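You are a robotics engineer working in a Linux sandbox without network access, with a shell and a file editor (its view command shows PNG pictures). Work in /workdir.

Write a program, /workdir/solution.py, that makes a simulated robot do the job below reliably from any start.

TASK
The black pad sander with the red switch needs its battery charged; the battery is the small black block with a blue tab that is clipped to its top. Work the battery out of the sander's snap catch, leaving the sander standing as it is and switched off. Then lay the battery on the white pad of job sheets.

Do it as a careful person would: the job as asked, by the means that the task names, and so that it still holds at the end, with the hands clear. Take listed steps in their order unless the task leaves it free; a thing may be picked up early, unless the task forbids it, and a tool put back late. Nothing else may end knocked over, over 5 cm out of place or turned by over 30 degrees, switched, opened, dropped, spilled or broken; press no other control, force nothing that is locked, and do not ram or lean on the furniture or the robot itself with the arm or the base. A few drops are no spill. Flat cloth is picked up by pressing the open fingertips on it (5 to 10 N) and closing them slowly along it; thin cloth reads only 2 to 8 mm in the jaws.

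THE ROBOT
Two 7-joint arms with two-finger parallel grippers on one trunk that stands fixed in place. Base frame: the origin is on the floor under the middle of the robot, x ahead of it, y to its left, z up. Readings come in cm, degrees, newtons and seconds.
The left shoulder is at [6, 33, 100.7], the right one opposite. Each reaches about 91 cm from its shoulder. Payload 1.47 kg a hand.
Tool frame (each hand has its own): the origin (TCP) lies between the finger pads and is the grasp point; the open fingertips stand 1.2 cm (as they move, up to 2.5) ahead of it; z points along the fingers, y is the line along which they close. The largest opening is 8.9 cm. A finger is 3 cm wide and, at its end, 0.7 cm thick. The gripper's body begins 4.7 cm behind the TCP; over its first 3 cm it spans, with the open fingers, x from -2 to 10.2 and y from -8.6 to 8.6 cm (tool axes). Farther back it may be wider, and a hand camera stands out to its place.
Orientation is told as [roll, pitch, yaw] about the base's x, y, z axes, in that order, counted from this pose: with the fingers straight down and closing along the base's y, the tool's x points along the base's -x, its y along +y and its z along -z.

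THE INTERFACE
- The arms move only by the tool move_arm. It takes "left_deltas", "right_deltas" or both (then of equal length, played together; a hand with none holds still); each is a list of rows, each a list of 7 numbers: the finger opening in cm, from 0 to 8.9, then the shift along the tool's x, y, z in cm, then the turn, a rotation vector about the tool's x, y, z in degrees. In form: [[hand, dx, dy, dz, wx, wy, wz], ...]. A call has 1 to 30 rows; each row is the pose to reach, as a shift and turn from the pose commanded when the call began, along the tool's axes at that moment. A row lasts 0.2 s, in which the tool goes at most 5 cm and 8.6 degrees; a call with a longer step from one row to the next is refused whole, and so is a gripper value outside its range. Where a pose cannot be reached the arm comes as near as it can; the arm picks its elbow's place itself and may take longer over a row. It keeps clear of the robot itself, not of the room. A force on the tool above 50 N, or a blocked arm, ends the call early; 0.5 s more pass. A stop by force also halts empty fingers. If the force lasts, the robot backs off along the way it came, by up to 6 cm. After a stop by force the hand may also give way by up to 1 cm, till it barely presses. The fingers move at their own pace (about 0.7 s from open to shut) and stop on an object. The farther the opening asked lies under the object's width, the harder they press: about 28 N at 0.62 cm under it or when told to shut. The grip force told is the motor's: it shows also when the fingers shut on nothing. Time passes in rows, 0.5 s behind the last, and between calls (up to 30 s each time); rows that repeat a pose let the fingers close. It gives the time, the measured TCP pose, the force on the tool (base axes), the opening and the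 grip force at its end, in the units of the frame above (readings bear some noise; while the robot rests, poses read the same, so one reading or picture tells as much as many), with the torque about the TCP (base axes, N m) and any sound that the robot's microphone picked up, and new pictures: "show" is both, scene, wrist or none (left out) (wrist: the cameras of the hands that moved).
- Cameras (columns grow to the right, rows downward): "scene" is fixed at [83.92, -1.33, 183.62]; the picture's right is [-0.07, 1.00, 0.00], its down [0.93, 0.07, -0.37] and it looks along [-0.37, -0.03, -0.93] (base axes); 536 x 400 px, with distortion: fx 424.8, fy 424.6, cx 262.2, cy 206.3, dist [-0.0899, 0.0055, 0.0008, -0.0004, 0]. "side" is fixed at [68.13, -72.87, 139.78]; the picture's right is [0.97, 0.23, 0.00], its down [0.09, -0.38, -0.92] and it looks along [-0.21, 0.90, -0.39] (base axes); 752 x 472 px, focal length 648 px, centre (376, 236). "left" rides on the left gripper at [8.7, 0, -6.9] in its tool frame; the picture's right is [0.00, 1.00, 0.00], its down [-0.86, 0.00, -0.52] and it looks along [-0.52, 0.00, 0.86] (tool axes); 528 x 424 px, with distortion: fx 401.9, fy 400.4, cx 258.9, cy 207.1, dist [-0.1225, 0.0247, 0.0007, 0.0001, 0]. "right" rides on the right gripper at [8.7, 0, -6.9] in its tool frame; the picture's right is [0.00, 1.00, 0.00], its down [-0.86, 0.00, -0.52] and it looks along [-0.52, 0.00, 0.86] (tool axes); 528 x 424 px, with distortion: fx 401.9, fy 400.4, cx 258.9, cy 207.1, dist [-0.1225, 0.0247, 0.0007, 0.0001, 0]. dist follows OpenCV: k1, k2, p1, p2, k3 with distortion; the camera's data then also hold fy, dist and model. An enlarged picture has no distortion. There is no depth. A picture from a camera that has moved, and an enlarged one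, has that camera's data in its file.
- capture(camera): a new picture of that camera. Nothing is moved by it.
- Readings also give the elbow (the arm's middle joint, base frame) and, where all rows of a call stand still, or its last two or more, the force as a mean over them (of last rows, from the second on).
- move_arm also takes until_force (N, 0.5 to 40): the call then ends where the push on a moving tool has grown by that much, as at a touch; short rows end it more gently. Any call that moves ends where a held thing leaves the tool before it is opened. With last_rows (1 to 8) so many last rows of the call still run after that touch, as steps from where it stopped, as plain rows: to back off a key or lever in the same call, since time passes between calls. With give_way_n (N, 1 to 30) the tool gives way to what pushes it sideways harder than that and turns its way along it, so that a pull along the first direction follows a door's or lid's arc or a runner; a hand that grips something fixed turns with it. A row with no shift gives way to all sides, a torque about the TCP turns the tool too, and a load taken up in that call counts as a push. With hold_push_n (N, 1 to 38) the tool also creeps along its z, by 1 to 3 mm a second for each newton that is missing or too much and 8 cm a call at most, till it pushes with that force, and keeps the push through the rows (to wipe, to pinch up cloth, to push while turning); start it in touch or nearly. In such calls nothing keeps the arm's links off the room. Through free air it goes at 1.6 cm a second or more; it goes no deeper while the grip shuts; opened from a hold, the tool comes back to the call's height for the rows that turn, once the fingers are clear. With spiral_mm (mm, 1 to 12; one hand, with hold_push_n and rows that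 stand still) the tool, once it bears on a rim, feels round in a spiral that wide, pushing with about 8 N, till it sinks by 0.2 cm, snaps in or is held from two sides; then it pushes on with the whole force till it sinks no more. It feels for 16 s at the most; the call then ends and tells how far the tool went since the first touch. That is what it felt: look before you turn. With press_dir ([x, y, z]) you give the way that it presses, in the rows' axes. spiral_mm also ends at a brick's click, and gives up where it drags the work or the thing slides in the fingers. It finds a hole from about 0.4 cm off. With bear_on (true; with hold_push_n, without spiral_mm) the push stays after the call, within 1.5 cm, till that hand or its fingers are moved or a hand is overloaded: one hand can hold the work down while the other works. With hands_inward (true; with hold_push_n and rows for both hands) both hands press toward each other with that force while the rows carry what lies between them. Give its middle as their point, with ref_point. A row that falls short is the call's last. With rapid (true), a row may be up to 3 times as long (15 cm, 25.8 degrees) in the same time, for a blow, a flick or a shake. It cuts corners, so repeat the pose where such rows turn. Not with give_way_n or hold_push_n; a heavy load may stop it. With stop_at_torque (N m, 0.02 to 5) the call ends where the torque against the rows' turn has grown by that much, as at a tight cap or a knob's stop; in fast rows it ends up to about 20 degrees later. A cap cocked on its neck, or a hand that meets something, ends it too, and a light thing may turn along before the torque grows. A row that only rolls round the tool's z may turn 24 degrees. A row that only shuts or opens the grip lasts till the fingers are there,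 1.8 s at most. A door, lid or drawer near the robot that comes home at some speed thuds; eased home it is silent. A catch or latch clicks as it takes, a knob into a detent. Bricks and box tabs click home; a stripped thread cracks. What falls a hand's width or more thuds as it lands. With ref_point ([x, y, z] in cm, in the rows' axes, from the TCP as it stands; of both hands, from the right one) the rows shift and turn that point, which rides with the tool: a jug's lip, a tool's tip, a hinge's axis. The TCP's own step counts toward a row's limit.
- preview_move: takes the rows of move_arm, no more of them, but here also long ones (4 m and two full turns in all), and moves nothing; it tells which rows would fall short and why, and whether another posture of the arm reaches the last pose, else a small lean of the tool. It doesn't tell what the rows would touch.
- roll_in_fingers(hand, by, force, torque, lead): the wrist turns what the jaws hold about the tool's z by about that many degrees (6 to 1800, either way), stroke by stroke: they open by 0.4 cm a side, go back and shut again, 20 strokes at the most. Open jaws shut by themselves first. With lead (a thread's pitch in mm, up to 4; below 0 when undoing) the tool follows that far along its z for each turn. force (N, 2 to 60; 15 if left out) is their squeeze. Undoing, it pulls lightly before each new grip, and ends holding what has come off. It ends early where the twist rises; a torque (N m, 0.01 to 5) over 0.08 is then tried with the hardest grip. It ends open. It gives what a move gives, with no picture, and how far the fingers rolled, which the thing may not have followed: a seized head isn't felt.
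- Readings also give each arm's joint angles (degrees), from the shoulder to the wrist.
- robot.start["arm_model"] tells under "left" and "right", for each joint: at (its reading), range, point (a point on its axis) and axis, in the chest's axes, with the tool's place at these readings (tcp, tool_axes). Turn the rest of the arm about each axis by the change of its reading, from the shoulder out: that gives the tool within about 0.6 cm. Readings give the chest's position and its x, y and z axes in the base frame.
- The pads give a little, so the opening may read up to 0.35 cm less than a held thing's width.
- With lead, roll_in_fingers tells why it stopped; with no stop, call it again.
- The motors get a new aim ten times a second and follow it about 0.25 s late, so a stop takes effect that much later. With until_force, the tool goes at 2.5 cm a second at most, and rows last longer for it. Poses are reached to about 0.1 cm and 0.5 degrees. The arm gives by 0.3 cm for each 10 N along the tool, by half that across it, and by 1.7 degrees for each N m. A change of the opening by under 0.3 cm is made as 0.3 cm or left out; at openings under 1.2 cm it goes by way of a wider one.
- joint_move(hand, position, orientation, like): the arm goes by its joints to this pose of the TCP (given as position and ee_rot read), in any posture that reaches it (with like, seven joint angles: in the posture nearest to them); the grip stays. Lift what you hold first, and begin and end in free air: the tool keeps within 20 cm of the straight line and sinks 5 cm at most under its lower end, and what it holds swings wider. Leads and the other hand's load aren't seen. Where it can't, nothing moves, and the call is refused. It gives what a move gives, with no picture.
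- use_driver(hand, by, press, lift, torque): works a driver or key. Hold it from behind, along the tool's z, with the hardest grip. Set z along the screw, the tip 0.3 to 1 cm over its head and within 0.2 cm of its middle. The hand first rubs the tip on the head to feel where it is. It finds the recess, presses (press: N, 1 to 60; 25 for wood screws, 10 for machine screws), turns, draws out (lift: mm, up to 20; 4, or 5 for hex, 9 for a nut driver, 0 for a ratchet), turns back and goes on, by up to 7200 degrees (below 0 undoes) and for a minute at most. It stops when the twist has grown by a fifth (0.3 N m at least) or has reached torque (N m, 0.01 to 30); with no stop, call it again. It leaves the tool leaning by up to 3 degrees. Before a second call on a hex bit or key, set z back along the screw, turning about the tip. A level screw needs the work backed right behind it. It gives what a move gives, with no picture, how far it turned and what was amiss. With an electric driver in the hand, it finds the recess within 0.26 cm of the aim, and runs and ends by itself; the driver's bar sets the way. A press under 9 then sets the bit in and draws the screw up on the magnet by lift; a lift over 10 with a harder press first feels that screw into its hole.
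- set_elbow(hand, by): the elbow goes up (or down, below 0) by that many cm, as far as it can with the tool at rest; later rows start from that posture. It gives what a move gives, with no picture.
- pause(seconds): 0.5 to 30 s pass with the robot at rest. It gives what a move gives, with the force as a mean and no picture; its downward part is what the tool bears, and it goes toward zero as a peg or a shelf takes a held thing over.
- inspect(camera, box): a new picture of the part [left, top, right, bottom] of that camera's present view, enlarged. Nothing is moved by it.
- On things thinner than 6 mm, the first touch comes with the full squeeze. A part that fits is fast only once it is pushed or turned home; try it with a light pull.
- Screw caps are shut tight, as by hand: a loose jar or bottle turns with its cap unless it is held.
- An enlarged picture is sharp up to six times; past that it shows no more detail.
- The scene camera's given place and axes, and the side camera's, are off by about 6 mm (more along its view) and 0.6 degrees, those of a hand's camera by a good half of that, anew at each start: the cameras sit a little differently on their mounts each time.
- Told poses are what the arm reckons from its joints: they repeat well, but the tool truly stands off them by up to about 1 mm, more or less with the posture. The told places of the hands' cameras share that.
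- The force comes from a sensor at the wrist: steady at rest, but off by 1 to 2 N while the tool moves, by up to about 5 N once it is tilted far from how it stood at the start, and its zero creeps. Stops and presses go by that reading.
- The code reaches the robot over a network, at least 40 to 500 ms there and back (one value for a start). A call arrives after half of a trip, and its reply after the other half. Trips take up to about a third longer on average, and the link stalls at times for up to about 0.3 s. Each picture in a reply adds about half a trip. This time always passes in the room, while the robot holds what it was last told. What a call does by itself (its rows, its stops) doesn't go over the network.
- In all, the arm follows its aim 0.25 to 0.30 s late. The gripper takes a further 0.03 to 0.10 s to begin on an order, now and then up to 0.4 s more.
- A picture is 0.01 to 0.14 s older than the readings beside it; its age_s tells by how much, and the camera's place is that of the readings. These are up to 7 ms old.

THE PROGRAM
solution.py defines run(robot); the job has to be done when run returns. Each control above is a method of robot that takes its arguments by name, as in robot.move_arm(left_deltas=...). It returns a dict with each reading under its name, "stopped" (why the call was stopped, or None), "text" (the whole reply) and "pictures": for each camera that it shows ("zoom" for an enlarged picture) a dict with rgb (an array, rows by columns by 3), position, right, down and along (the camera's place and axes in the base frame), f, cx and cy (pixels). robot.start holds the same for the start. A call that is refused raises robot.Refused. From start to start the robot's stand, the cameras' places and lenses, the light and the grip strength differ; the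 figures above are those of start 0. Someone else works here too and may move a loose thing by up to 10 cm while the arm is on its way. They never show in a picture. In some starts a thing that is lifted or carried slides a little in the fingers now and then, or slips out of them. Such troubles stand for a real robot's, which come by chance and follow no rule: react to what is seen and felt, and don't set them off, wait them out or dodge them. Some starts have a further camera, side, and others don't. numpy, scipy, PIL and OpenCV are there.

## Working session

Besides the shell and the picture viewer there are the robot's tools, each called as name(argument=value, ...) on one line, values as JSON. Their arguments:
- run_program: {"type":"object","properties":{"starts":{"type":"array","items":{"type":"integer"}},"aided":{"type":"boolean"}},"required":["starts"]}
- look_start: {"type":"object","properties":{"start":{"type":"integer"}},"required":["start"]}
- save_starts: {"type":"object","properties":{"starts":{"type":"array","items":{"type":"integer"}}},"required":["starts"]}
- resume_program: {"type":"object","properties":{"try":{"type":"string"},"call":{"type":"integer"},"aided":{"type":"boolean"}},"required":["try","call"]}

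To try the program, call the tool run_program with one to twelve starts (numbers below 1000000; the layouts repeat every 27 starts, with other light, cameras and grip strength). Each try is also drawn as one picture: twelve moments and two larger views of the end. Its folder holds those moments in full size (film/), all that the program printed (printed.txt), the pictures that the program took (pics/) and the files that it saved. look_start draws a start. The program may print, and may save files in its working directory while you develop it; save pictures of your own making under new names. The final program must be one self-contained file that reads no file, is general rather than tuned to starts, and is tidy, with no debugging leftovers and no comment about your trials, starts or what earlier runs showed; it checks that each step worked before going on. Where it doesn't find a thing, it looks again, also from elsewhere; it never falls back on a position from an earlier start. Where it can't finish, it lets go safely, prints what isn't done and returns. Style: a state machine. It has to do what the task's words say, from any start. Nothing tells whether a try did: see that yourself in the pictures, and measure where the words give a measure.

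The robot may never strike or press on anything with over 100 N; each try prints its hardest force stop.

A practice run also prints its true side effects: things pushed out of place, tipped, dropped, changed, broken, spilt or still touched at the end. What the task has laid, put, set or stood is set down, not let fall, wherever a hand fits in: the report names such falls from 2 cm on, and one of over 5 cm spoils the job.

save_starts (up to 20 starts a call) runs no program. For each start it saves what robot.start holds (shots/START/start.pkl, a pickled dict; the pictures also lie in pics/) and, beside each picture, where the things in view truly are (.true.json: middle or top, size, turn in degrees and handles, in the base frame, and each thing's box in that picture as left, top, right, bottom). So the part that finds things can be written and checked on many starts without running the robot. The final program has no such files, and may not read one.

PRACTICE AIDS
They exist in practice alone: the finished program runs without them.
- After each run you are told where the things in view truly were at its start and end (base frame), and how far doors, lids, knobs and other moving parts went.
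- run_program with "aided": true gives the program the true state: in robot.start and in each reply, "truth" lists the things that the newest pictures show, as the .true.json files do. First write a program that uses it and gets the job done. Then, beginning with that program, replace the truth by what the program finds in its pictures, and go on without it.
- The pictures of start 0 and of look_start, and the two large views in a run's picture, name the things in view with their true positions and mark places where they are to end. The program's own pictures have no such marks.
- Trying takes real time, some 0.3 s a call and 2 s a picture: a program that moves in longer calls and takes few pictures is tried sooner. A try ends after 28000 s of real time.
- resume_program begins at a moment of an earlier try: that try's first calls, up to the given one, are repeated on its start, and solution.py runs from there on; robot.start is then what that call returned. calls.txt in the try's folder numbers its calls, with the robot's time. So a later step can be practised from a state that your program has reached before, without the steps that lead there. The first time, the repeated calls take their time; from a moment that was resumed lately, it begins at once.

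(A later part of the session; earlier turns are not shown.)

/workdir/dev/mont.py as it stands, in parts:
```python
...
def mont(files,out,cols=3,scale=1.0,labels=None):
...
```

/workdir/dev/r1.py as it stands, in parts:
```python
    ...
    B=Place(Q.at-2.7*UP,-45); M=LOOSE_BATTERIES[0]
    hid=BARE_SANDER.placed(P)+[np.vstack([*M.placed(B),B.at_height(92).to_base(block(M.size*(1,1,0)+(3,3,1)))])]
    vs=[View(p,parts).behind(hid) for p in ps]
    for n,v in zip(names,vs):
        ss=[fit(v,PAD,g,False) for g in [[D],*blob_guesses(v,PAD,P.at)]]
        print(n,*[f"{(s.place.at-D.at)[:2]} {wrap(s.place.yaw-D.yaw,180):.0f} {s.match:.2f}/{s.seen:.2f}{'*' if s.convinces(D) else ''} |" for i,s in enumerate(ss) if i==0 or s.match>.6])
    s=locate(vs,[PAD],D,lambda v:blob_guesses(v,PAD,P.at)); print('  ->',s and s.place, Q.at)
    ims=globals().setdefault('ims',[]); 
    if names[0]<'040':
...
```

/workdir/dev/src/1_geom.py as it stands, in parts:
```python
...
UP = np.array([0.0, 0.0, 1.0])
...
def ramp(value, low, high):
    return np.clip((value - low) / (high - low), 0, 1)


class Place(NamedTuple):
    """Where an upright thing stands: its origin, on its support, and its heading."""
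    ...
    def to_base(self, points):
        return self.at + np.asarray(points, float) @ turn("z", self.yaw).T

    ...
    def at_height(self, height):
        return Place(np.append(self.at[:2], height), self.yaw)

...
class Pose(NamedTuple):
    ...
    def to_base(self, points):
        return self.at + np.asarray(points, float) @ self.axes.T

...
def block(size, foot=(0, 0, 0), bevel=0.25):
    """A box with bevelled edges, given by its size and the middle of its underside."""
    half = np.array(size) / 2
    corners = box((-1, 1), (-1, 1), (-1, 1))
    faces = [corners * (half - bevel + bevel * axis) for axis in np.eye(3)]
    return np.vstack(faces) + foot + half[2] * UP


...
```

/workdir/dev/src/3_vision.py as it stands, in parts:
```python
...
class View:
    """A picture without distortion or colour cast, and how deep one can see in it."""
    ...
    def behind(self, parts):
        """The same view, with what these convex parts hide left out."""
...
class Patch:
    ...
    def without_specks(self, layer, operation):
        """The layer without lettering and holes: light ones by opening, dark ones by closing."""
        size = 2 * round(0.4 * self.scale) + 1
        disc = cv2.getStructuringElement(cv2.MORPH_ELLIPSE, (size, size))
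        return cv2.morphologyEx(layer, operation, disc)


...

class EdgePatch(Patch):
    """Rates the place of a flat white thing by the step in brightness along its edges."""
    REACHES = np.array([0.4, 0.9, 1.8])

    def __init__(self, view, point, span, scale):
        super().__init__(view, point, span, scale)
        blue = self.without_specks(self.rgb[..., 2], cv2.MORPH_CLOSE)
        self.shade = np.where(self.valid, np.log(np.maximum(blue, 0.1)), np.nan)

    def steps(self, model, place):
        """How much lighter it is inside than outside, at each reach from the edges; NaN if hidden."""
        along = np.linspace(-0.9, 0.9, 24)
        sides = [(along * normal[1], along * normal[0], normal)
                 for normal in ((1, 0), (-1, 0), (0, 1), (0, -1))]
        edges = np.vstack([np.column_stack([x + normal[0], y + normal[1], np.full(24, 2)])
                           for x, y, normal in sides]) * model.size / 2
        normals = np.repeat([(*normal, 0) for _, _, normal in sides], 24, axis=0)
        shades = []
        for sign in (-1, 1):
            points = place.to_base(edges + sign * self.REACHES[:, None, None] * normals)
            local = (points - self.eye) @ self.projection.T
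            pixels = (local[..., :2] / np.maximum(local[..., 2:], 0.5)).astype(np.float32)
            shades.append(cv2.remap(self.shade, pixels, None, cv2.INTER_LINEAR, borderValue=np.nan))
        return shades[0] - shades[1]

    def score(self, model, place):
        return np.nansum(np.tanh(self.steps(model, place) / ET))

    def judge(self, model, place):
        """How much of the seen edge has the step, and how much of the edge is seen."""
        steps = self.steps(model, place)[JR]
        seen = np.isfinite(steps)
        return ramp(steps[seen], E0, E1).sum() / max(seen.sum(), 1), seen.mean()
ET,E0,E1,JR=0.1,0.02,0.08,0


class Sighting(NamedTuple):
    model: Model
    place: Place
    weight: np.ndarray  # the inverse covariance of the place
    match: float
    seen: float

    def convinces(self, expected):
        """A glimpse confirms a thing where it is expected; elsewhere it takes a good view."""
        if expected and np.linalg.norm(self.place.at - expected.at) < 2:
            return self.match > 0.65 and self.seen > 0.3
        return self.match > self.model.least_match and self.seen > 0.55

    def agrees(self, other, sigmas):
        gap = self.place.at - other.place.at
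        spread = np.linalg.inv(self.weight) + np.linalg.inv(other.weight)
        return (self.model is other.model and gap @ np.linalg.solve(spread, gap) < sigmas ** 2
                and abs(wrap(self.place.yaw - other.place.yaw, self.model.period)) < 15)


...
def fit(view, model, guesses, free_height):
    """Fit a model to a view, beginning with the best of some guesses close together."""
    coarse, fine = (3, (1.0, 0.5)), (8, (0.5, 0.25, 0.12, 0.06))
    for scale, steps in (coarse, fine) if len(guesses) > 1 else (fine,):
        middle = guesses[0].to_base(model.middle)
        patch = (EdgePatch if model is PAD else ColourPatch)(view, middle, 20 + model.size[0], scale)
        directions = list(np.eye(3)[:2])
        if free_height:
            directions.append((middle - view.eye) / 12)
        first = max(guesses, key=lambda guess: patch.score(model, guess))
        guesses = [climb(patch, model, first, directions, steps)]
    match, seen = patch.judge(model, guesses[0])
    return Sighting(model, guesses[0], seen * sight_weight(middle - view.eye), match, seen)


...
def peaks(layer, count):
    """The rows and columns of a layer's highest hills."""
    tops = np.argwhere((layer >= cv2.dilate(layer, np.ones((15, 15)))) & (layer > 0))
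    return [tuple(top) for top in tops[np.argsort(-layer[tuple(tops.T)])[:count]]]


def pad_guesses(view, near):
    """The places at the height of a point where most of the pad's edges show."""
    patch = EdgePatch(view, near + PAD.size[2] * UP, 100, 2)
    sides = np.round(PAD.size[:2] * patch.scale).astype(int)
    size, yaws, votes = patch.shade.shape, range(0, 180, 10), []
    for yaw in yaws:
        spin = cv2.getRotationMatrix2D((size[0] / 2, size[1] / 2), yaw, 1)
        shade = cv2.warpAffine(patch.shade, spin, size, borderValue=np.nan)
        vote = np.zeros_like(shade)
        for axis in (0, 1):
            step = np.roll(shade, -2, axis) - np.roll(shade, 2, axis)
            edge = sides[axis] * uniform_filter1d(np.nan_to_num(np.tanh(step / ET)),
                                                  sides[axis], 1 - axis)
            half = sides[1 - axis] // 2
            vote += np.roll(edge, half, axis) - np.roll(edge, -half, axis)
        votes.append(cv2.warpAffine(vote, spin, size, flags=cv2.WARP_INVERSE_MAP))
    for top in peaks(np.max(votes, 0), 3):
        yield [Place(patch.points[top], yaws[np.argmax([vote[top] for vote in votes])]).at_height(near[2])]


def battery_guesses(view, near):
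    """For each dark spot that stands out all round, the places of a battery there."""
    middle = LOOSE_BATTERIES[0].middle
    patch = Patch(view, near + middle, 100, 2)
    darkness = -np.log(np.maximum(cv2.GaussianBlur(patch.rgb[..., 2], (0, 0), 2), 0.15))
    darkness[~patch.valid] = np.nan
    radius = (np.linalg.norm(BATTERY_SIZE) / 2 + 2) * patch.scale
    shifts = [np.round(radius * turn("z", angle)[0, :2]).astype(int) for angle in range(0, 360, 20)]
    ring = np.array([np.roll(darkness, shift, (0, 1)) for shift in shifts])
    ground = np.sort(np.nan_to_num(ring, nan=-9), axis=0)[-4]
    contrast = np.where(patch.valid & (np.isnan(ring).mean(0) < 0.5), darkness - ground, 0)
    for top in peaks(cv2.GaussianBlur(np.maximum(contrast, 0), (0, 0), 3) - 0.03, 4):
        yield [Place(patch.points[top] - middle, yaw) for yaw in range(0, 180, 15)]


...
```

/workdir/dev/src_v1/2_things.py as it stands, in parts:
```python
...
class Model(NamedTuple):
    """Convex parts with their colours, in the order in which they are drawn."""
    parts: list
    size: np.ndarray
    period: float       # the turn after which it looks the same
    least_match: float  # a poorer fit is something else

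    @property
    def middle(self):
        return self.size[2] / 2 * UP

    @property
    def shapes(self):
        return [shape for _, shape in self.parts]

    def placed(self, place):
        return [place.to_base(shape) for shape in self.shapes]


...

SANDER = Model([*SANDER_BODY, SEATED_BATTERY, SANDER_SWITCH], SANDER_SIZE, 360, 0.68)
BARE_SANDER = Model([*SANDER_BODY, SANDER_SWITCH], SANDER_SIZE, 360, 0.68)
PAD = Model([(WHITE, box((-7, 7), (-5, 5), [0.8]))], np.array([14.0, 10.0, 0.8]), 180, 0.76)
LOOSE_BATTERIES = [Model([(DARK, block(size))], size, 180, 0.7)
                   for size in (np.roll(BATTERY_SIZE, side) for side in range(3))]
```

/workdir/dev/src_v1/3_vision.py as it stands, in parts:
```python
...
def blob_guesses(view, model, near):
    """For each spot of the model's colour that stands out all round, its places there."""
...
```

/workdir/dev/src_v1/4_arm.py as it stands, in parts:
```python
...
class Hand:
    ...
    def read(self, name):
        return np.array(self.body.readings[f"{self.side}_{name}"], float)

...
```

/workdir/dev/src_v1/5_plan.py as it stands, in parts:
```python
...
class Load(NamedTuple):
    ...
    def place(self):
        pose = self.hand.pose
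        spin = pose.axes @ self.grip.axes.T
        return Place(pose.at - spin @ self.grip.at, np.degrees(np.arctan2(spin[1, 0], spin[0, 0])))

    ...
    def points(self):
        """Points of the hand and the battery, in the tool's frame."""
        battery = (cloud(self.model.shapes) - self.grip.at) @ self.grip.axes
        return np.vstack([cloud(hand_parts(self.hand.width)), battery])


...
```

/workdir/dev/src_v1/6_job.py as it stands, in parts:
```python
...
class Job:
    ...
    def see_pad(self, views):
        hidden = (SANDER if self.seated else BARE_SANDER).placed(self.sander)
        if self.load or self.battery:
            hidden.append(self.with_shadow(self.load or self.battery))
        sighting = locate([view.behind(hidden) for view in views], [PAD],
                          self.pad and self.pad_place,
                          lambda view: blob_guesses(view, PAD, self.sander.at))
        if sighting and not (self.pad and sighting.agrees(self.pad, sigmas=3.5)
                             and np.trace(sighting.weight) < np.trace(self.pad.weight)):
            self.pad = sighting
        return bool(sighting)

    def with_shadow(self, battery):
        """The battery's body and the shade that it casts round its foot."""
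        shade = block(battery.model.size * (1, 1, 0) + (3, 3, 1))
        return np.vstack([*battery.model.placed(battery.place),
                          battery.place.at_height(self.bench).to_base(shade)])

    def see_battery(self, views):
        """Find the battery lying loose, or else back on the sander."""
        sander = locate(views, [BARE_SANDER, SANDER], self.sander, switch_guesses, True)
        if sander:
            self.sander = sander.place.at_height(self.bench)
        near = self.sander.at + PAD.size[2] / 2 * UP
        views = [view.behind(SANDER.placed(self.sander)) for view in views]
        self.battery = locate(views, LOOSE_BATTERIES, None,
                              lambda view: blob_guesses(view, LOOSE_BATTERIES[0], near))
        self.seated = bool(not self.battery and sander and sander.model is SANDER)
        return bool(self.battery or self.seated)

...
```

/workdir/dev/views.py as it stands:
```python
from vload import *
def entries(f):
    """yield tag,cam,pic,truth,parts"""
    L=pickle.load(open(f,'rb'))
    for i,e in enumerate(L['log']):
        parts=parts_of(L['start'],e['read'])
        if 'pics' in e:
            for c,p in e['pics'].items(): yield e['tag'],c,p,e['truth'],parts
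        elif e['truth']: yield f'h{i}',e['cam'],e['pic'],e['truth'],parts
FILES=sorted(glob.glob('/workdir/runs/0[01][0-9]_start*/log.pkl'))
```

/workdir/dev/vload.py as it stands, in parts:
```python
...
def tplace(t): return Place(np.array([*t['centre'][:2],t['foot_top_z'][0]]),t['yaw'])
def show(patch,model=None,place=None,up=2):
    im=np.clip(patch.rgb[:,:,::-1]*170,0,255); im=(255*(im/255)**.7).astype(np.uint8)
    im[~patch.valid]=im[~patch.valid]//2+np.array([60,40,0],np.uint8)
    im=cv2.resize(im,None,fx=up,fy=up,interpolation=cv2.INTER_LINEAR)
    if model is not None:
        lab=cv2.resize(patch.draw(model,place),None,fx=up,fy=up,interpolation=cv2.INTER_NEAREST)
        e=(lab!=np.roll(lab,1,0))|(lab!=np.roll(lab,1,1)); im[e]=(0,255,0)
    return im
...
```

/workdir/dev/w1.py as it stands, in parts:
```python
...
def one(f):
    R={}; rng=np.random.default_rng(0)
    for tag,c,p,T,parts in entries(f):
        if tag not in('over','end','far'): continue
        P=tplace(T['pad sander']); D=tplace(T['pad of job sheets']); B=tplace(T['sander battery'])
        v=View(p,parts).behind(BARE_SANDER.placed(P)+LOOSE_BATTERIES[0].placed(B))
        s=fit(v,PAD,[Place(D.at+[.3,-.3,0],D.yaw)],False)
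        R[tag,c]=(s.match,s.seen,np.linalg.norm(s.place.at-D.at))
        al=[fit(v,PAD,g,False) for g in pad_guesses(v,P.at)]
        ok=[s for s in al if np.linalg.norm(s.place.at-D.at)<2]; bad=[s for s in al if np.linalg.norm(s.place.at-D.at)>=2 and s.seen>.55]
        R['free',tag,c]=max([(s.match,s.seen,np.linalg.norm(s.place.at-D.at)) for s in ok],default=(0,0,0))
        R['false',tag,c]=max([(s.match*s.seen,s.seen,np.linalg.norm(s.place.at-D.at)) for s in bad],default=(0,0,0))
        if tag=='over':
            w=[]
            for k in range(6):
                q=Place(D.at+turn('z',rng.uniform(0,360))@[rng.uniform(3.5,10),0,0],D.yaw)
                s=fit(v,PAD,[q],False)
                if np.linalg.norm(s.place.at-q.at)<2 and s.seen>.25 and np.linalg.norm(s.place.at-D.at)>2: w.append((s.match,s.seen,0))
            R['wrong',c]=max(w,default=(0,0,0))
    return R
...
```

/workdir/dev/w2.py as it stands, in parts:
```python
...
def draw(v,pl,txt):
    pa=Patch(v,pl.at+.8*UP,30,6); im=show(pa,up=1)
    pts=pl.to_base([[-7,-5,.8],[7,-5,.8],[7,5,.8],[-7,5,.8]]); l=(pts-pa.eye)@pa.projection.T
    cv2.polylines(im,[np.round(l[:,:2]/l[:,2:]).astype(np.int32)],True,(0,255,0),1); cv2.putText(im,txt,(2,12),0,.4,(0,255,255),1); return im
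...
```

```bash
cd /workdir; python3 - <<'EOF'
p='dev/src/3_vision.py'; s=open(p).read()
a=s.index('class EdgePatch'); b=s.index('class Sighting')
new='''class EdgePatch(Patch):
    """Rates the place of a flat white thing by the step in brightness along its edges."""
    REACHES = np.array([0.4, 0.9, 1.8])  # from the edge, to either side
    FULL_STEP = 0.1

    def __init__(self, view, point, span, scale):
        super().__init__(view, point, span, scale)
        blue = self.without_specks(self.rgb[..., 2], cv2.MORPH_CLOSE)
        self.shade = np.where(self.valid, np.log(np.maximum(blue, 0.1)), np.nan)

    def shade_at(self, points):
        local = (points - self.eye) @ self.projection.T
        pixels = (local[..., :2] / np.maximum(local[..., 2:], 0.5)).astype(np.float32)
        return cv2.remap(self.shade, pixels, None, cv2.INTER_LINEAR, borderValue=np.nan)

    def steps(self, model, place):
        """From -1 to 1, how much lighter it is inside the edges than outside; NaN where hidden."""
        normals = np.repeat([(1, 0, 0), (-1, 0, 0), (0, 1, 0), (0, -1, 0)], 24, axis=0)
        along = np.tile(np.linspace(-0.9, 0.9, 24), 4)[:, None] * normals[:, [1, 0, 2]]
        edges = (normals + along + 2 * UP) * model.size / 2
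        inside, outside = (self.shade_at(place.to_base(edges + reaches[:, None, None] * normals))
                           for reaches in (-self.REACHES, self.REACHES))
        return np.tanh((inside - outside) / self.FULL_STEP)

    def score(self, model, place):
        return np.nansum(self.steps(model, place))

    def judge(self, model, place):
        """How much of the edge that is seen has the step, and how much of the edge is seen."""
        steps = self.steps(model, place)[0]
        seen = np.isfinite(steps)
        return ramp(steps[seen], 0.2, 0.65).sum() / max(seen.sum(), 1), seen.mean()


'''
s=s[:a]+new+s[b:]
s=s.replace('''        if expected and np.linalg.norm(self.place.at - expected.at) < 2:
            return self.match > 0.65 and self.seen > 0.3
        return self.match > self.model.least_match and self.seen > 0.55
''','''        if expected and np.linalg.norm(self.place.at - expected.at) < 2:
            return self.match > self.model.fair_match and self.seen > 0.3
        return self.match > self.model.good_match and self.seen > 0.55
''')
a=s.index('def pad_guesses'); b=s.index('def battery_guesses')
new='''def pad_guesses(view, near):
    """The places, round a point on the bench, at which most of the pad's edges show."""
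    patch = EdgePatch(view, near + PAD.size[2] * UP, 90, 2)
    size, sides = patch.shade.shape, np.round(PAD.size[:2] * patch.scale).astype(int)
    yaws, votes = range(0, 180, 10), []
    for yaw in yaws:
        spin = cv2.getRotationMatrix2D((size[0] / 2, size[1] / 2), yaw, 1)
        shade = cv2.warpAffine(patch.shade, spin, size, borderValue=np.nan)
        vote = np.zeros_like(shade)
        for axis, run, gap in zip((0, 1), sides, sides[::-1]):
            rise = (np.roll(shade, -2, axis) - np.roll(shade, 2, axis)) / patch.FULL_STEP
            edge = run * uniform_filter1d(np.nan_to_num(np.tanh(rise)), run, 1 - axis)
            vote += np.roll(edge, gap // 2, axis) - np.roll(edge, -gap // 2, axis)
        votes.append(cv2.warpAffine(vote, spin, size, flags=cv2.WARP_INVERSE_MAP))
    best_yaws = np.take(yaws, np.argmax(votes, 0))
    for top in peaks(np.max(votes, 0), 6):
        yield [Place(patch.points[top], best_yaws[top]).at_height(near[2])]


'''
s=s[:a]+new+s[b:]
s=s.replace('''        patch = (EdgePatch if model is PAD else ColourPatch)(view, middle, 20 + model.size[0], scale)
''','''        patch = kind(view, middle, 20 + model.size[0], scale)
''').replace('''    coarse, fine = (3,''','''    kind = EdgePatch if model is PAD else ColourPatch
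    coarse, fine = (3,''')
open(p,'w').write(s)
p='dev/src/2_things.py'; s=open(p).read()
s=s.replace('''    period: float       # the turn after which it looks the same
    least_match: float  # a poorer fit is something else
''','''    period: float            # the turn after which it looks the same
    fair_match: float = 0.65  # confirms it where it is expected
    good_match: float = 0.68  # makes it out anywhere
''').replace("period: float            #","period: float             #")
s=s.replace(", 360, 0.68)",", 360)").replace("180, 0.76)","180, 0.8, 0.9)").replace("size, 180, 0.7)","size, 180)")
open(p,'w').write(s)
p='dev/src/6_job.py'; s=open(p).read()
a=s.index('    def with_shadow'); b=s.index('    def see_battery')
s=s[:a]+s[b:]
s=s.replace('''        if self.load or self.battery:
            hidden.append(self.with_shadow(self.load or self.battery))
''','''        if battery := self.load or self.battery:
            hidden += battery.model.placed(battery.place)
''').replace("blob_guesses(view, PAD, self.sander.at)","pad_guesses(view, self.sander.at)").replace("blob_guesses(view, LOOSE_BATTERIES[0], near)","battery_guesses(view, near)")
open(p,'w').write(s)
EOF
cd dev; python3 --version; python3 - <<'EOF'
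s=open('r1.py').read()
s=s.replace("[np.vstack([*M.placed(B),B.at_height(92).to_base(block(M.size*(1,1,0)+(3,3,1)))])]","M.placed(B)").replace("blob_guesses(v,PAD,P.at)","pad_guesses(v,P.at)")
s=s[:s.index("    ims=globals")]
open('r1.py','w').write(s)
EOF
python3 r1.py; python3 w1.py
```

```text
Python 3.13.15
030_scene [-0.18 -1.62] 0 1.00/0.67* | [-39.95  -6.91] 43 0.60/1.00 | [-0.26 -1.6 ] 1 1.00/0.67* | [-38.2  -25.66] -35 0.63/0.64 | [-54.46  15.28] -45 0.61/0.89 |
031_right [-0.18  0.88] 4 0.89/0.46* | [-44.45  14.15] -3 0.61/1.00 |
032_left [-0.18  0.  ] -1 0.44/0.28 | [24.42 -2.1 ] 1 1.00/0.25 | [24.42 -2.1 ] 1 1.00/0.25 |
033_side [ 0.5 -0.5] 0 0.88/0.74* | [ 0.3  -0.35] 1 0.91/0.72* |
  -> Place(at=array([73.91,  6.89, 92.81]), yaw=np.float64(47.523202502595495)) [73.97  8.01 98.72]
038_scene [ 0.   -1.07] -1 1.00/0.71* | [-0.2 -1.1] 1 1.00/0.71* | [-0.2 -1.1] 1 1.00/0.71* |
039_right [0.69 0.25] 0 1.00/0.90* | [0.8  0.09] 1 1.00/0.89* |
040_left [0. 0.] 0 0.00/0.00 | [24.86 -5.48] -89 0.71/0.71 |
041_side [ 0.5  -0.12] 2 1.00/0.94* | [ 0.67 -0.16] 1 1.00/0.94* |
  -> Place(at=array([74.48,  7.43, 92.28]), yaw=np.float64(45.50925519198694)) [ 73.97   7.96 105.29]
042_scene [ 0.12 -1.13] 0 1.00/0.72* | [-40.01  -7.6 ] 43 0.61/1.00 | [-0.2 -1.1] 1 1.00/0.71* | [-0.2 -1.1] 1 1.00/0.71* |
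043_right [0.88 0.06] -0 1.00/0.90* | [0.8  0.09] 1 1.00/0.89* |
044_left [0. 0.] 0 0.00/0.00 | [24.8 -5.6] -89 0.70/0.72 |
045_side [ 0.5  -0.12] 2 1.00/0.94* | [ 0.67 -0.16] 1 1.00/0.94* |
  -> Place(at=array([74.63,  7.28, 92.33]), yaw=np.float64(-134.8345410820014)) [ 73.97   7.97 105.29]
end left           match [0.99 1.   1.   1.   1.  ] seen [0.86 1.   1.  ] err [0.35 0.47 0.7 ]
end right          match [0.68 0.82 0.96 0.99 1.  ] seen [0.32 0.51 0.54] err [0.47 1.08 1.65]
end scene          match [0.93 1.   1.   1.   1.  ] seen [0.79 0.85 1.  ] err [0.91 1.66 2.16]
far left           match [1. 1. 1. 1. 1.] seen [0.58 0.66 0.71] err [0.42 0.6  0.87]
far right          match [0.83 0.99 1.   1.   1.  ] seen [0.71 0.77 0.8 ] err [0.49 1.2  1.38]
far scene          match [0.58 1.   1.   1.   1.  ] seen [1. 1. 1.] err [0.83 1.47 1.8 ]
over left          match [0.   0.15 1.   1.   1.  ] seen [0.09 0.27 0.29] err [0.36 0.71 1.24]
over right         match [0.65 0.71 0.89 0.92 0.95] seen [0.35 0.37 0.54] err [0.49 1.38 1.6 ]
over scene         match [0.46 0.51 1.   1.   1.  ] seen [0.32 0.43 0.58] err [0.82 1.63 2.2 ]
false end left     match [0.22 0.25 0.27 0.3  0.4 ] seen [0.55 0.72 0.8 ] err [13.66 14.84 15.19]
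false end right    match [0.43 0.48 0.53 0.61 0.66] seen [0.74 0.76 1.  ] err [25.32 46.63 48.3 ]
false end scene    match [0.47 0.55 0.61 0.65 0.86] seen [0.75 0.97 1.  ] err [44.96 65.85 70.18]
false far left     match [0.27 0.36 0.4  0.49 0.52] seen [0.71 0.73 0.84] err [23.94 26.24 28.3 ]
false far right    match [0.4  0.43 0.54 0.57 0.6 ] seen [0.97 1.   1.  ] err [43.39 46.03 48.45]
false far scene    match [0.5  0.51 0.56 0.64 0.65] seen [0.73 0.88 1.  ] err [45.02 69.39 71.93]
false over left    match [0.15 0.17 0.23 0.28 0.4 ] seen [0.65 0.67 0.74] err [ 8.28 13.53 13.83]
false over right   match [0.39 0.4  0.55 0.61 0.64] seen [0.59 0.98 1.  ] err [45.77 47.86 48.37]
false over scene   match [0.48 0.52 0.59 0.64 0.68] seen [0.8  0.99 1.  ] err [43.84 64.99 77.44]
free end left      match [1. 1. 1. 1. 1.] seen [0.86 1.   1.  ] err [0.35 0.66 0.84]
free end right     match [0.   0.   0.   0.92 1.  ] seen [0. 0. 0.] err [0.   0.53 1.05]
free end scene     match [0.   0.97 1.   1.   1.  ] seen [0.   0.83 1.  ] err [0.7  1.55 1.68]
free far left      match [0.99 1.   1.   1.   1.  ] seen [0.6  0.65 0.71] err [0.44 0.68 0.95]
free far right     match [0.   0.97 0.99 1.   1.  ] seen [0.   0.73 0.81] err [0.52 1.14 1.32]
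free far scene     match [1. 1. 1. 1. 1.] seen [1. 1. 1.] err [0.85 1.57 1.8 ]
free over left     match [0. 0. 0. 0. 0.] seen [0. 0. 0.] err [0. 0. 0.]
free over right    match [0.   0.   0.   0.91 0.94] seen [0. 0. 0.] err [0.   0.75 1.24]
free over scene    match [0. 0. 0. 1. 1.] seen [0. 0. 0.] err [0.   1.17 1.29]
wrong left         match [0.   0.   0.09 0.3  0.37] seen [0.   0.   0.61] err [0. 0. 0.]
wrong right        match [0.47 0.52 0.63 0.75 0.77] seen [0.26 0.28 0.3 ] err [0. 0. 0.]
wrong scene        match [0.43 0.47 0.61 0.71 0.75] seen [0.42 0.46 0.59] err [0. 0. 0.]
```

```bash
cd /workdir; python3 - <<'EOF'
p='dev/src/3_vision.py'; s=open(p).read()
s=s.replace('''"""From -1 to 1, how much lighter it is inside the edges than outside; NaN where hidden."""''','''"""How much lighter it is inside the edges than outside, by reach; NaN where hidden."""''')
s=s.replace("        return np.tanh((inside - outside) / self.FULL_STEP)\n","        return inside - outside\n")
s=s.replace("        return np.nansum(self.steps(model, place))\n","        return np.nansum(np.tanh(self.steps(model, place) / self.FULL_STEP))\n")
s=s.replace('''        steps = self.steps(model, place)[0]
        seen = np.isfinite(steps)
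        return ramp(steps[seen], 0.2, 0.65).sum() / max(seen.sum(), 1), seen.mean()
''','''        near, _, far = (steps[np.isfinite(steps)] for steps in self.steps(model, place))
        if not near.size or not far.size:
            return 0.0, 0.0
        on_bench = 1 - ramp(np.median(far), 0.7, 1.1)  # the bench is only a little darker
        return on_bench * ramp(near, 0.02, 0.08).mean(), near.size / (4 * self.SAMPLES)
''')
s=s.replace("    FULL_STEP = 0.1\n","    SAMPLES = 24                         # along each edge\n    FULL_STEP = 0.1\n").replace("(0, -1, 0)], 24, axis=0)","(0, -1, 0)], self.SAMPLES, axis=0)").replace("0.9, 24), 4)","0.9, self.SAMPLES), 4)")
s=s.replace("if len(guesses) > 1 else (fine,)","if len(guesses) > 1 or model is PAD else (fine,)")
open(p,'w').write(s)
EOF
cd dev; python3 w1.py; cat > w4.py <<'EOF'
from w2 import *
ims=[]
for f in FILES:
    for tag,c,p,T,parts in entries(f):
        if tag not in('over','end','far') or c=='left': continue
        P=tplace(T['pad sander']); D=tplace(T['pad of job sheets']); B=tplace(T['sander battery'])
        v=View(p,parts).behind(BARE_SANDER.placed(P)+LOOSE_BATTERIES[0].placed(B))
        s=fit(v,PAD,[D],False)
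        if s.match<.8: ims.append(draw(v,s.place,f'{tag} {c} {s.match:.2f} {s.seen:.2f}'))
mont(ims[:18],'m1.png',6,1.2)
EOF
python3 w4.py
```

```text
end left           match [0.99 1.   1.   1.   1.  ] seen [0.86 1.   1.  ] err [0.35 0.53 0.7 ]
end right          match [0.59 0.72 0.92 0.99 1.  ] seen [0.32 0.33 0.53] err [0.71 1.33 1.87]
end scene          match [0.51 0.96 1.   1.   1.  ] seen [0.79 0.85 1.  ] err [0.85 1.55 2.16]
far left           match [1. 1. 1. 1. 1.] seen [0.58 0.66 0.71] err [0.42 0.6  0.87]
far right          match [0.8  0.98 1.   1.   1.  ] seen [0.71 0.77 0.8 ] err [0.49 1.14 1.38]
far scene          match [1. 1. 1. 1. 1.] seen [1. 1. 1.] err [0.88 1.47 1.8 ]
over left          match [0.   0.15 0.96 1.   1.  ] seen [0.   0.23 0.29] err [0.4  1.38 3.46]
over right         match [0.53 0.7  0.87 0.92 0.95] seen [0.33 0.36 0.52] err [0.55 1.89 2.75]
over scene         match [0.73 0.89 1.   1.   1.  ] seen [0.23 0.44 0.58] err [0.92 1.67 2.2 ]
false end left     match [0.19 0.24 0.27 0.29 0.39] seen [0.55 0.72 0.8 ] err [13.79 14.84 16.67]
false end right    match [0.42 0.47 0.52 0.6  0.65] seen [0.74 0.76 1.  ] err [25.2  46.22 46.94]
false end scene    match [0.46 0.51 0.56 0.61 0.86] seen [0.88 1.   1.  ] err [44.84 62.96 70.18]
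false far left     match [0.31 0.35 0.39 0.48 0.52] seen [0.69 0.75 0.84] err [23.94 25.78 29.09]
false far right    match [0.39 0.44 0.52 0.57 0.68] seen [0.97 0.99 1.  ] err [42.4  45.84 48.74]
false far scene    match [0.42 0.5  0.53 0.61 0.64] seen [0.73 0.93 1.  ] err [44.22 53.26 61.01]
false over left    match [0.15 0.18 0.22 0.25 0.37] seen [0.65 0.66 0.7 ] err [ 7.69 13.49 14.37]
false over right   match [0.38 0.39 0.55 0.62 0.68] seen [0.96 0.98 1.  ] err [45.68 47.71 48.3 ]
false over scene   match [0.49 0.5  0.57 0.61 0.64] seen [0.92 1.   1.  ] err [43.84 59.53 72.43]
free end left      match [1. 1. 1. 1. 1.] seen [0.86 1.   1.  ] err [0.35 0.66 0.84]
free end right     match [0.   0.   0.   0.92 1.  ] seen [0. 0. 0.] err [0.   0.53 1.05]
free end scene     match [0.   0.96 1.   1.   1.  ] seen [0.   0.81 1.  ] err [0.7  1.55 1.68]
free far left      match [0.99 1.   1.   1.   1.  ] seen [0.6  0.65 0.71] err [0.44 0.68 0.95]
free far right     match [0.   0.97 0.99 1.   1.  ] seen [0.   0.73 0.81] err [0.52 1.14 1.32]
free far scene     match [1. 1. 1. 1. 1.] seen [1. 1. 1.] err [0.84 1.57 1.8 ]
free over left     match [0. 0. 0. 0. 0.] seen [0. 0. 0.] err [0. 0. 0.]
free over right    match [0.   0.   0.   0.91 0.94] seen [0. 0. 0.] err [0.   0.75 1.24]
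free over scene    match [0. 0. 0. 1. 1.] seen [0. 0. 0.] err [0.   1.16 1.29]
wrong left         match [0.   0.   0.   0.19 0.36] seen [0. 0. 0.] err [0. 0. 0.]
wrong right        match [0.43 0.5  0.69 0.78 0.86] seen [0.28 0.28 0.34] err [0. 0. 0.]
wrong scene        match [0.34 0.41 0.58 0.73 0.74] seen [0.38 0.44 0.59] err [0. 0. 0.]
```

View /workdir/dev/m1.png

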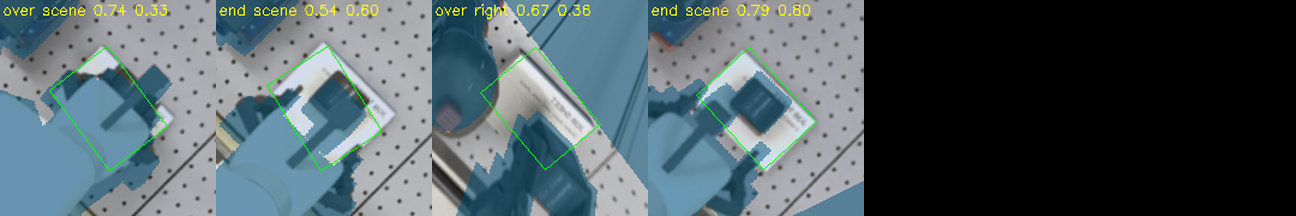

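```bash
cd /workdir; python3 - <<'EOF'
p='dev/src/3_vision.py'; s=open(p).read()
s=s.replace('''        self.shade = np.where(self.valid, np.log(np.maximum(blue, 0.1)), np.nan)
''','''        lit = self.without_specks(blue, cv2.MORPH_ERODE) > DK  # else a dark thing is in the way
        self.shade = np.log(np.where(self.valid & lit, blue, np.nan))
''').replace("or model is PAD else","or (model is PAD and CO) else").replace("np.nansum(np.tanh(self.steps(model, place) / self.FULL_STEP))","np.nansum(np.tanh(self.steps(model, place) / self.FULL_STEP)*np.array(WW)[:,None])")
s+="DK,CO,WW=0.25,1,(1,1,1)\n"
open(p,'w').write(s)
EOF
cd dev; for a in "DK=0.25" "DK=0.35" "DK=0.25 CO=0" "DK=0.25 WW=(1,.6,.3)"; do echo "== $a"; python3 w1.py $a | grep -v '^\(far left\|end left\|free\|false.*left\|wrong left\)' | cut -c1-110; done
```

```text
== DK=0.25
end right          match [0.6  0.75 0.92 1.   1.  ] seen [0.32 0.34 0.52] err [0.54 1.49 2.55]
end scene          match [0.51 0.95 1.   1.   1.  ] seen [0.79 0.82 1.  ] err [0.68 1.53 1.89]
far right          match [0.85 0.98 0.99 1.   1.  ] seen [0.74 0.77 0.8 ] err [0.49 1.14 1.32]
far scene          match [1. 1. 1. 1. 1.] seen [1. 1. 1.] err [0.88 1.47 1.8 ]
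over left          match [0.   0.13 0.93 1.   1.  ] seen [0.   0.23 0.29] err [0.4  1.38 3.46]
over right         match [0.54 0.7  0.87 0.92 0.96] seen [0.34 0.36 0.52] err [0.49 2.06 2.75]
over scene         match [0.81 0.91 1.   1.   1.  ] seen [0.23 0.41 0.56] err [0.92 1.62 2.2 ]
false end right    match [0.48 0.5  0.55 0.6  0.65] seen [0.69 0.76 1.  ] err [20.32 46.   46.94]
false end scene    match [0.35 0.39 0.45 0.54 0.84] seen [0.61 0.68 0.88] err [30.43 42.99 51.52]
false far right    match [0.41 0.5  0.55 0.58 0.68] seen [0.98 1.   1.  ] err [43.26 46.3  50.42]
false far scene    match [0.36 0.39 0.48 0.56 0.58] seen [0.72 0.77 0.99] err [24.36 50.15 64.97]
false over right   match [0.36 0.38 0.54 0.62 0.68] seen [0.92 0.96 1.  ] err [45.98 48.33 49.58]
false over scene   match [0.36 0.4  0.46 0.51 0.62] seen [0.61 0.65 0.92] err [25.93 42.7  45.69]
wrong right        match [0.49 0.5  0.69 0.84 0.92] seen [0.28 0.28 0.33] err [0. 0. 0.]
wrong scene        match [0.39 0.42 0.57 0.71 0.77] seen [0.38 0.41 0.59] err [0. 0. 0.]
== DK=0.35
end right          match [0.6  0.71 0.89 1.   1.  ] seen [0.28 0.33 0.53] err [0.64 1.39 2.53]
end scene          match [0.55 0.96 1.   1.   1.  ] seen [0.79 0.82 1.  ] err [0.85 1.69 2.04]
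far right          match [0.86 0.98 1.   1.   1.  ] seen [0.68 0.74 0.79] err [0.45 1.17 1.39]
far scene          match [1. 1. 1. 1. 1.] seen [1. 1. 1.] err [0.88 1.47 1.8 ]
over left          match [0.   0.51 0.93 1.   1.  ] seen [0.   0.2  0.28] err [0.38 1.38 3.46]
over right         match [0.63 0.69 0.88 0.92 0.94] seen [0.32 0.35 0.5 ] err [0.59 1.8  2.69]
over scene         match [0.77 0.93 1.   1.   1.  ] seen [0.23 0.41 0.56] err [0.92 1.63 2.05]
false end right    match [0.34 0.36 0.49 0.62 0.65] seen [0.72 0.83 0.9 ] err [45.98 49.43 50.58]
false end scene    match [0.3  0.33 0.42 0.52 0.85] seen [0.55 0.64 0.98] err [26.   43.13 58.53]
false far right    match [0.33 0.34 0.5  0.61 0.64] seen [0.8  0.86 0.92] err [45.37 48.46 50.56]
false far scene    match [0.18 0.3  0.41 0.51 0.6 ] seen [0.55 0.62 0.95] err [26.01 42.68 46.62]
false over right   match [0.33 0.35 0.48 0.63 0.65] seen [0.83 0.87 0.9 ] err [46.26 49.53 50.85]
false over scene   match [0.28 0.33 0.41 0.51 0.62] seen [0.57 0.62 0.95] err [26.15 43.2  43.46]
wrong right        match [0.44 0.5  0.69 0.84 0.92] seen [0.26 0.27 0.33] err [0. 0. 0.]
wrong scene        match [0.35 0.39 0.51 0.72 0.84] seen [0.36 0.4  0.6 ] err [0. 0. 0.]
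== DK=0.25 CO=0
end right          match [0.75 0.82 0.96 0.99 1.  ] seen [0.31 0.5  0.54] err [0.47 1.08 1.61]
end scene          match [0.53 0.99 1.   1.   1.  ] seen [0.8  0.83 1.  ] err [0.85 1.62 1.89]
far right          match [0.85 0.98 0.99 1.   1.  ] seen [0.74 0.77 0.8 ] err [0.49 1.2  1.32]
far scene          match [0.57 1.   1.   1.   1.  ] seen [1. 1. 1.] err [0.83 1.47 1.8 ]
over left          match [0.   0.13 0.99 1.   1.  ] seen [0.09 0.26 0.29] err [0.36 0.73 1.24]
over right         match [0.65 0.69 0.89 0.92 0.96] seen [0.35 0.37 0.52] err [0.47 1.42 1.6 ]
over scene         match [0.03 0.52 1.   1.   1.  ] seen [0.34 0.43 0.58] err [0.89 1.47 2.2 ]
false end right    match [0.43 0.5  0.55 0.58 0.61] seen [0.69 0.76 1.  ] err [20.04 45.77 46.4 ]
false end scene    match [0.3  0.38 0.45 0.54 0.84] seen [0.61 0.68 0.93] err [30.98 44.01 62.41]
false far right    match [0.41 0.5  0.55 0.58 0.59] seen [0.98 1.   1.  ] err [43.44 46.3  49.28]
false far scene    match [0.36 0.39 0.48 0.55 0.58] seen [0.72 0.75 0.99] err [26.43 49.04 62.5 ]
false over right   match [0.36 0.38 0.53 0.59 0.62] seen [0.94 0.96 1.  ] err [45.79 48.27 49.58]
false over scene   match [0.36 0.38 0.45 0.52 0.62] seen [0.61 0.71 0.84] err [25.27 41.62 45.69]
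wrong right        match [0.46 0.52 0.6  0.73 0.77] seen [0.26 0.27 0.29] err [0. 0. 0.]
wrong scene        match [0.41 0.46 0.62 0.71 0.76] seen [0.41 0.49 0.58] err [0. 0. 0.]
== DK=0.25 WW=(1,.6,.3)
end right          match [0.72 0.75 0.92 1.   1.  ] seen [0.31 0.32 0.52] err [0.49 1.46 2.22]
end scene          match [0.62 0.96 1.   1.   1.  ] seen [0.78 0.83 1.  ] err [0.75 1.66 3.02]
far right          match [0.86 0.99 1.   1.   1.  ] seen [0.73 0.77 0.8 ] err [0.52 1.11 1.32]
far scene          match [0.52 1.   1.   1.   1.  ] seen [1. 1. 1.] err [0.79 1.5  1.91]
over left          match [0.   0.32 0.99 1.   1.  ] seen [0.06 0.24 0.29] err [0.52 2.73 6.24]
over right         match [0.67 0.75 0.89 0.94 0.96] seen [0.34 0.35 0.52] err [0.71 2.16 2.3 ]
over scene         match [0.07 0.74 1.   1.   1.  ] seen [0.31 0.41 0.57] err [0.73 1.63 2.14]
false end right    match [0.49 0.5  0.54 0.65 0.67] seen [0.69 0.76 1.  ] err [20.27 45.98 46.48]
false end scene    match [0.34 0.4  0.45 0.55 0.61] seen [0.68 0.74 0.98] err [30.7  45.58 63.48]
false far right    match [0.46 0.5  0.56 0.65 0.68] seen [0.98 1.   1.  ] err [45.06 46.47 50.44]
false far scene    match [0.37 0.39 0.48 0.58 0.6 ] seen [0.77 0.85 1.  ] err [27.1  49.09 61.48]
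false over right   match [0.37 0.39 0.56 0.66 0.69] seen [0.95 0.96 1.  ] err [45.98 48.51 49.43]
false over scene   match [0.39 0.42 0.47 0.54 0.63] seen [0.61 0.72 0.96] err [27.14 50.8  62.31]
wrong right        match [0.5  0.51 0.72 0.86 0.92] seen [0.28 0.28 0.35] err [0. 0. 0.]
wrong scene        match [0.4  0.45 0.59 0.75 0.78] seen [0.39 0.45 0.57] err [0. 0. 0.]
```

```bash
cd /workdir; python3 - <<'EOF'
p='dev/src/3_vision.py'; s=open(p).read()
s=s.replace("> DK ","> 0.25 ").replace(" or (model is PAD and CO) else"," else").replace("*np.array(WW)[:,None]","").replace("DK,CO,WW=0.25,1,(1,1,1)\n","")
s=s.replace('''        near, _, far = (steps[np.isfinite(steps)] for steps in self.steps(model, place))
        if not near.size or not far.size:
            return 0.0, 0.0
        on_bench = 1 - ramp(np.median(far), 0.7, 1.1)  # the bench is only a little darker
        return on_bench * ramp(near, 0.02, 0.08).mean(), near.size / (4 * self.SAMPLES)
''','''        steps = self.steps(model, place)[0]
        seen = np.isfinite(steps)
        return ramp(steps[seen], 0.02, 0.08).sum() / max(seen.sum(), 1), seen.mean()
''')
open(p,'w').write(s)
EOF
cd dev; sed -i 's/F\[:18\]/F[:12]/' w2.py; python3 w2.py
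```

```text
70 0
```

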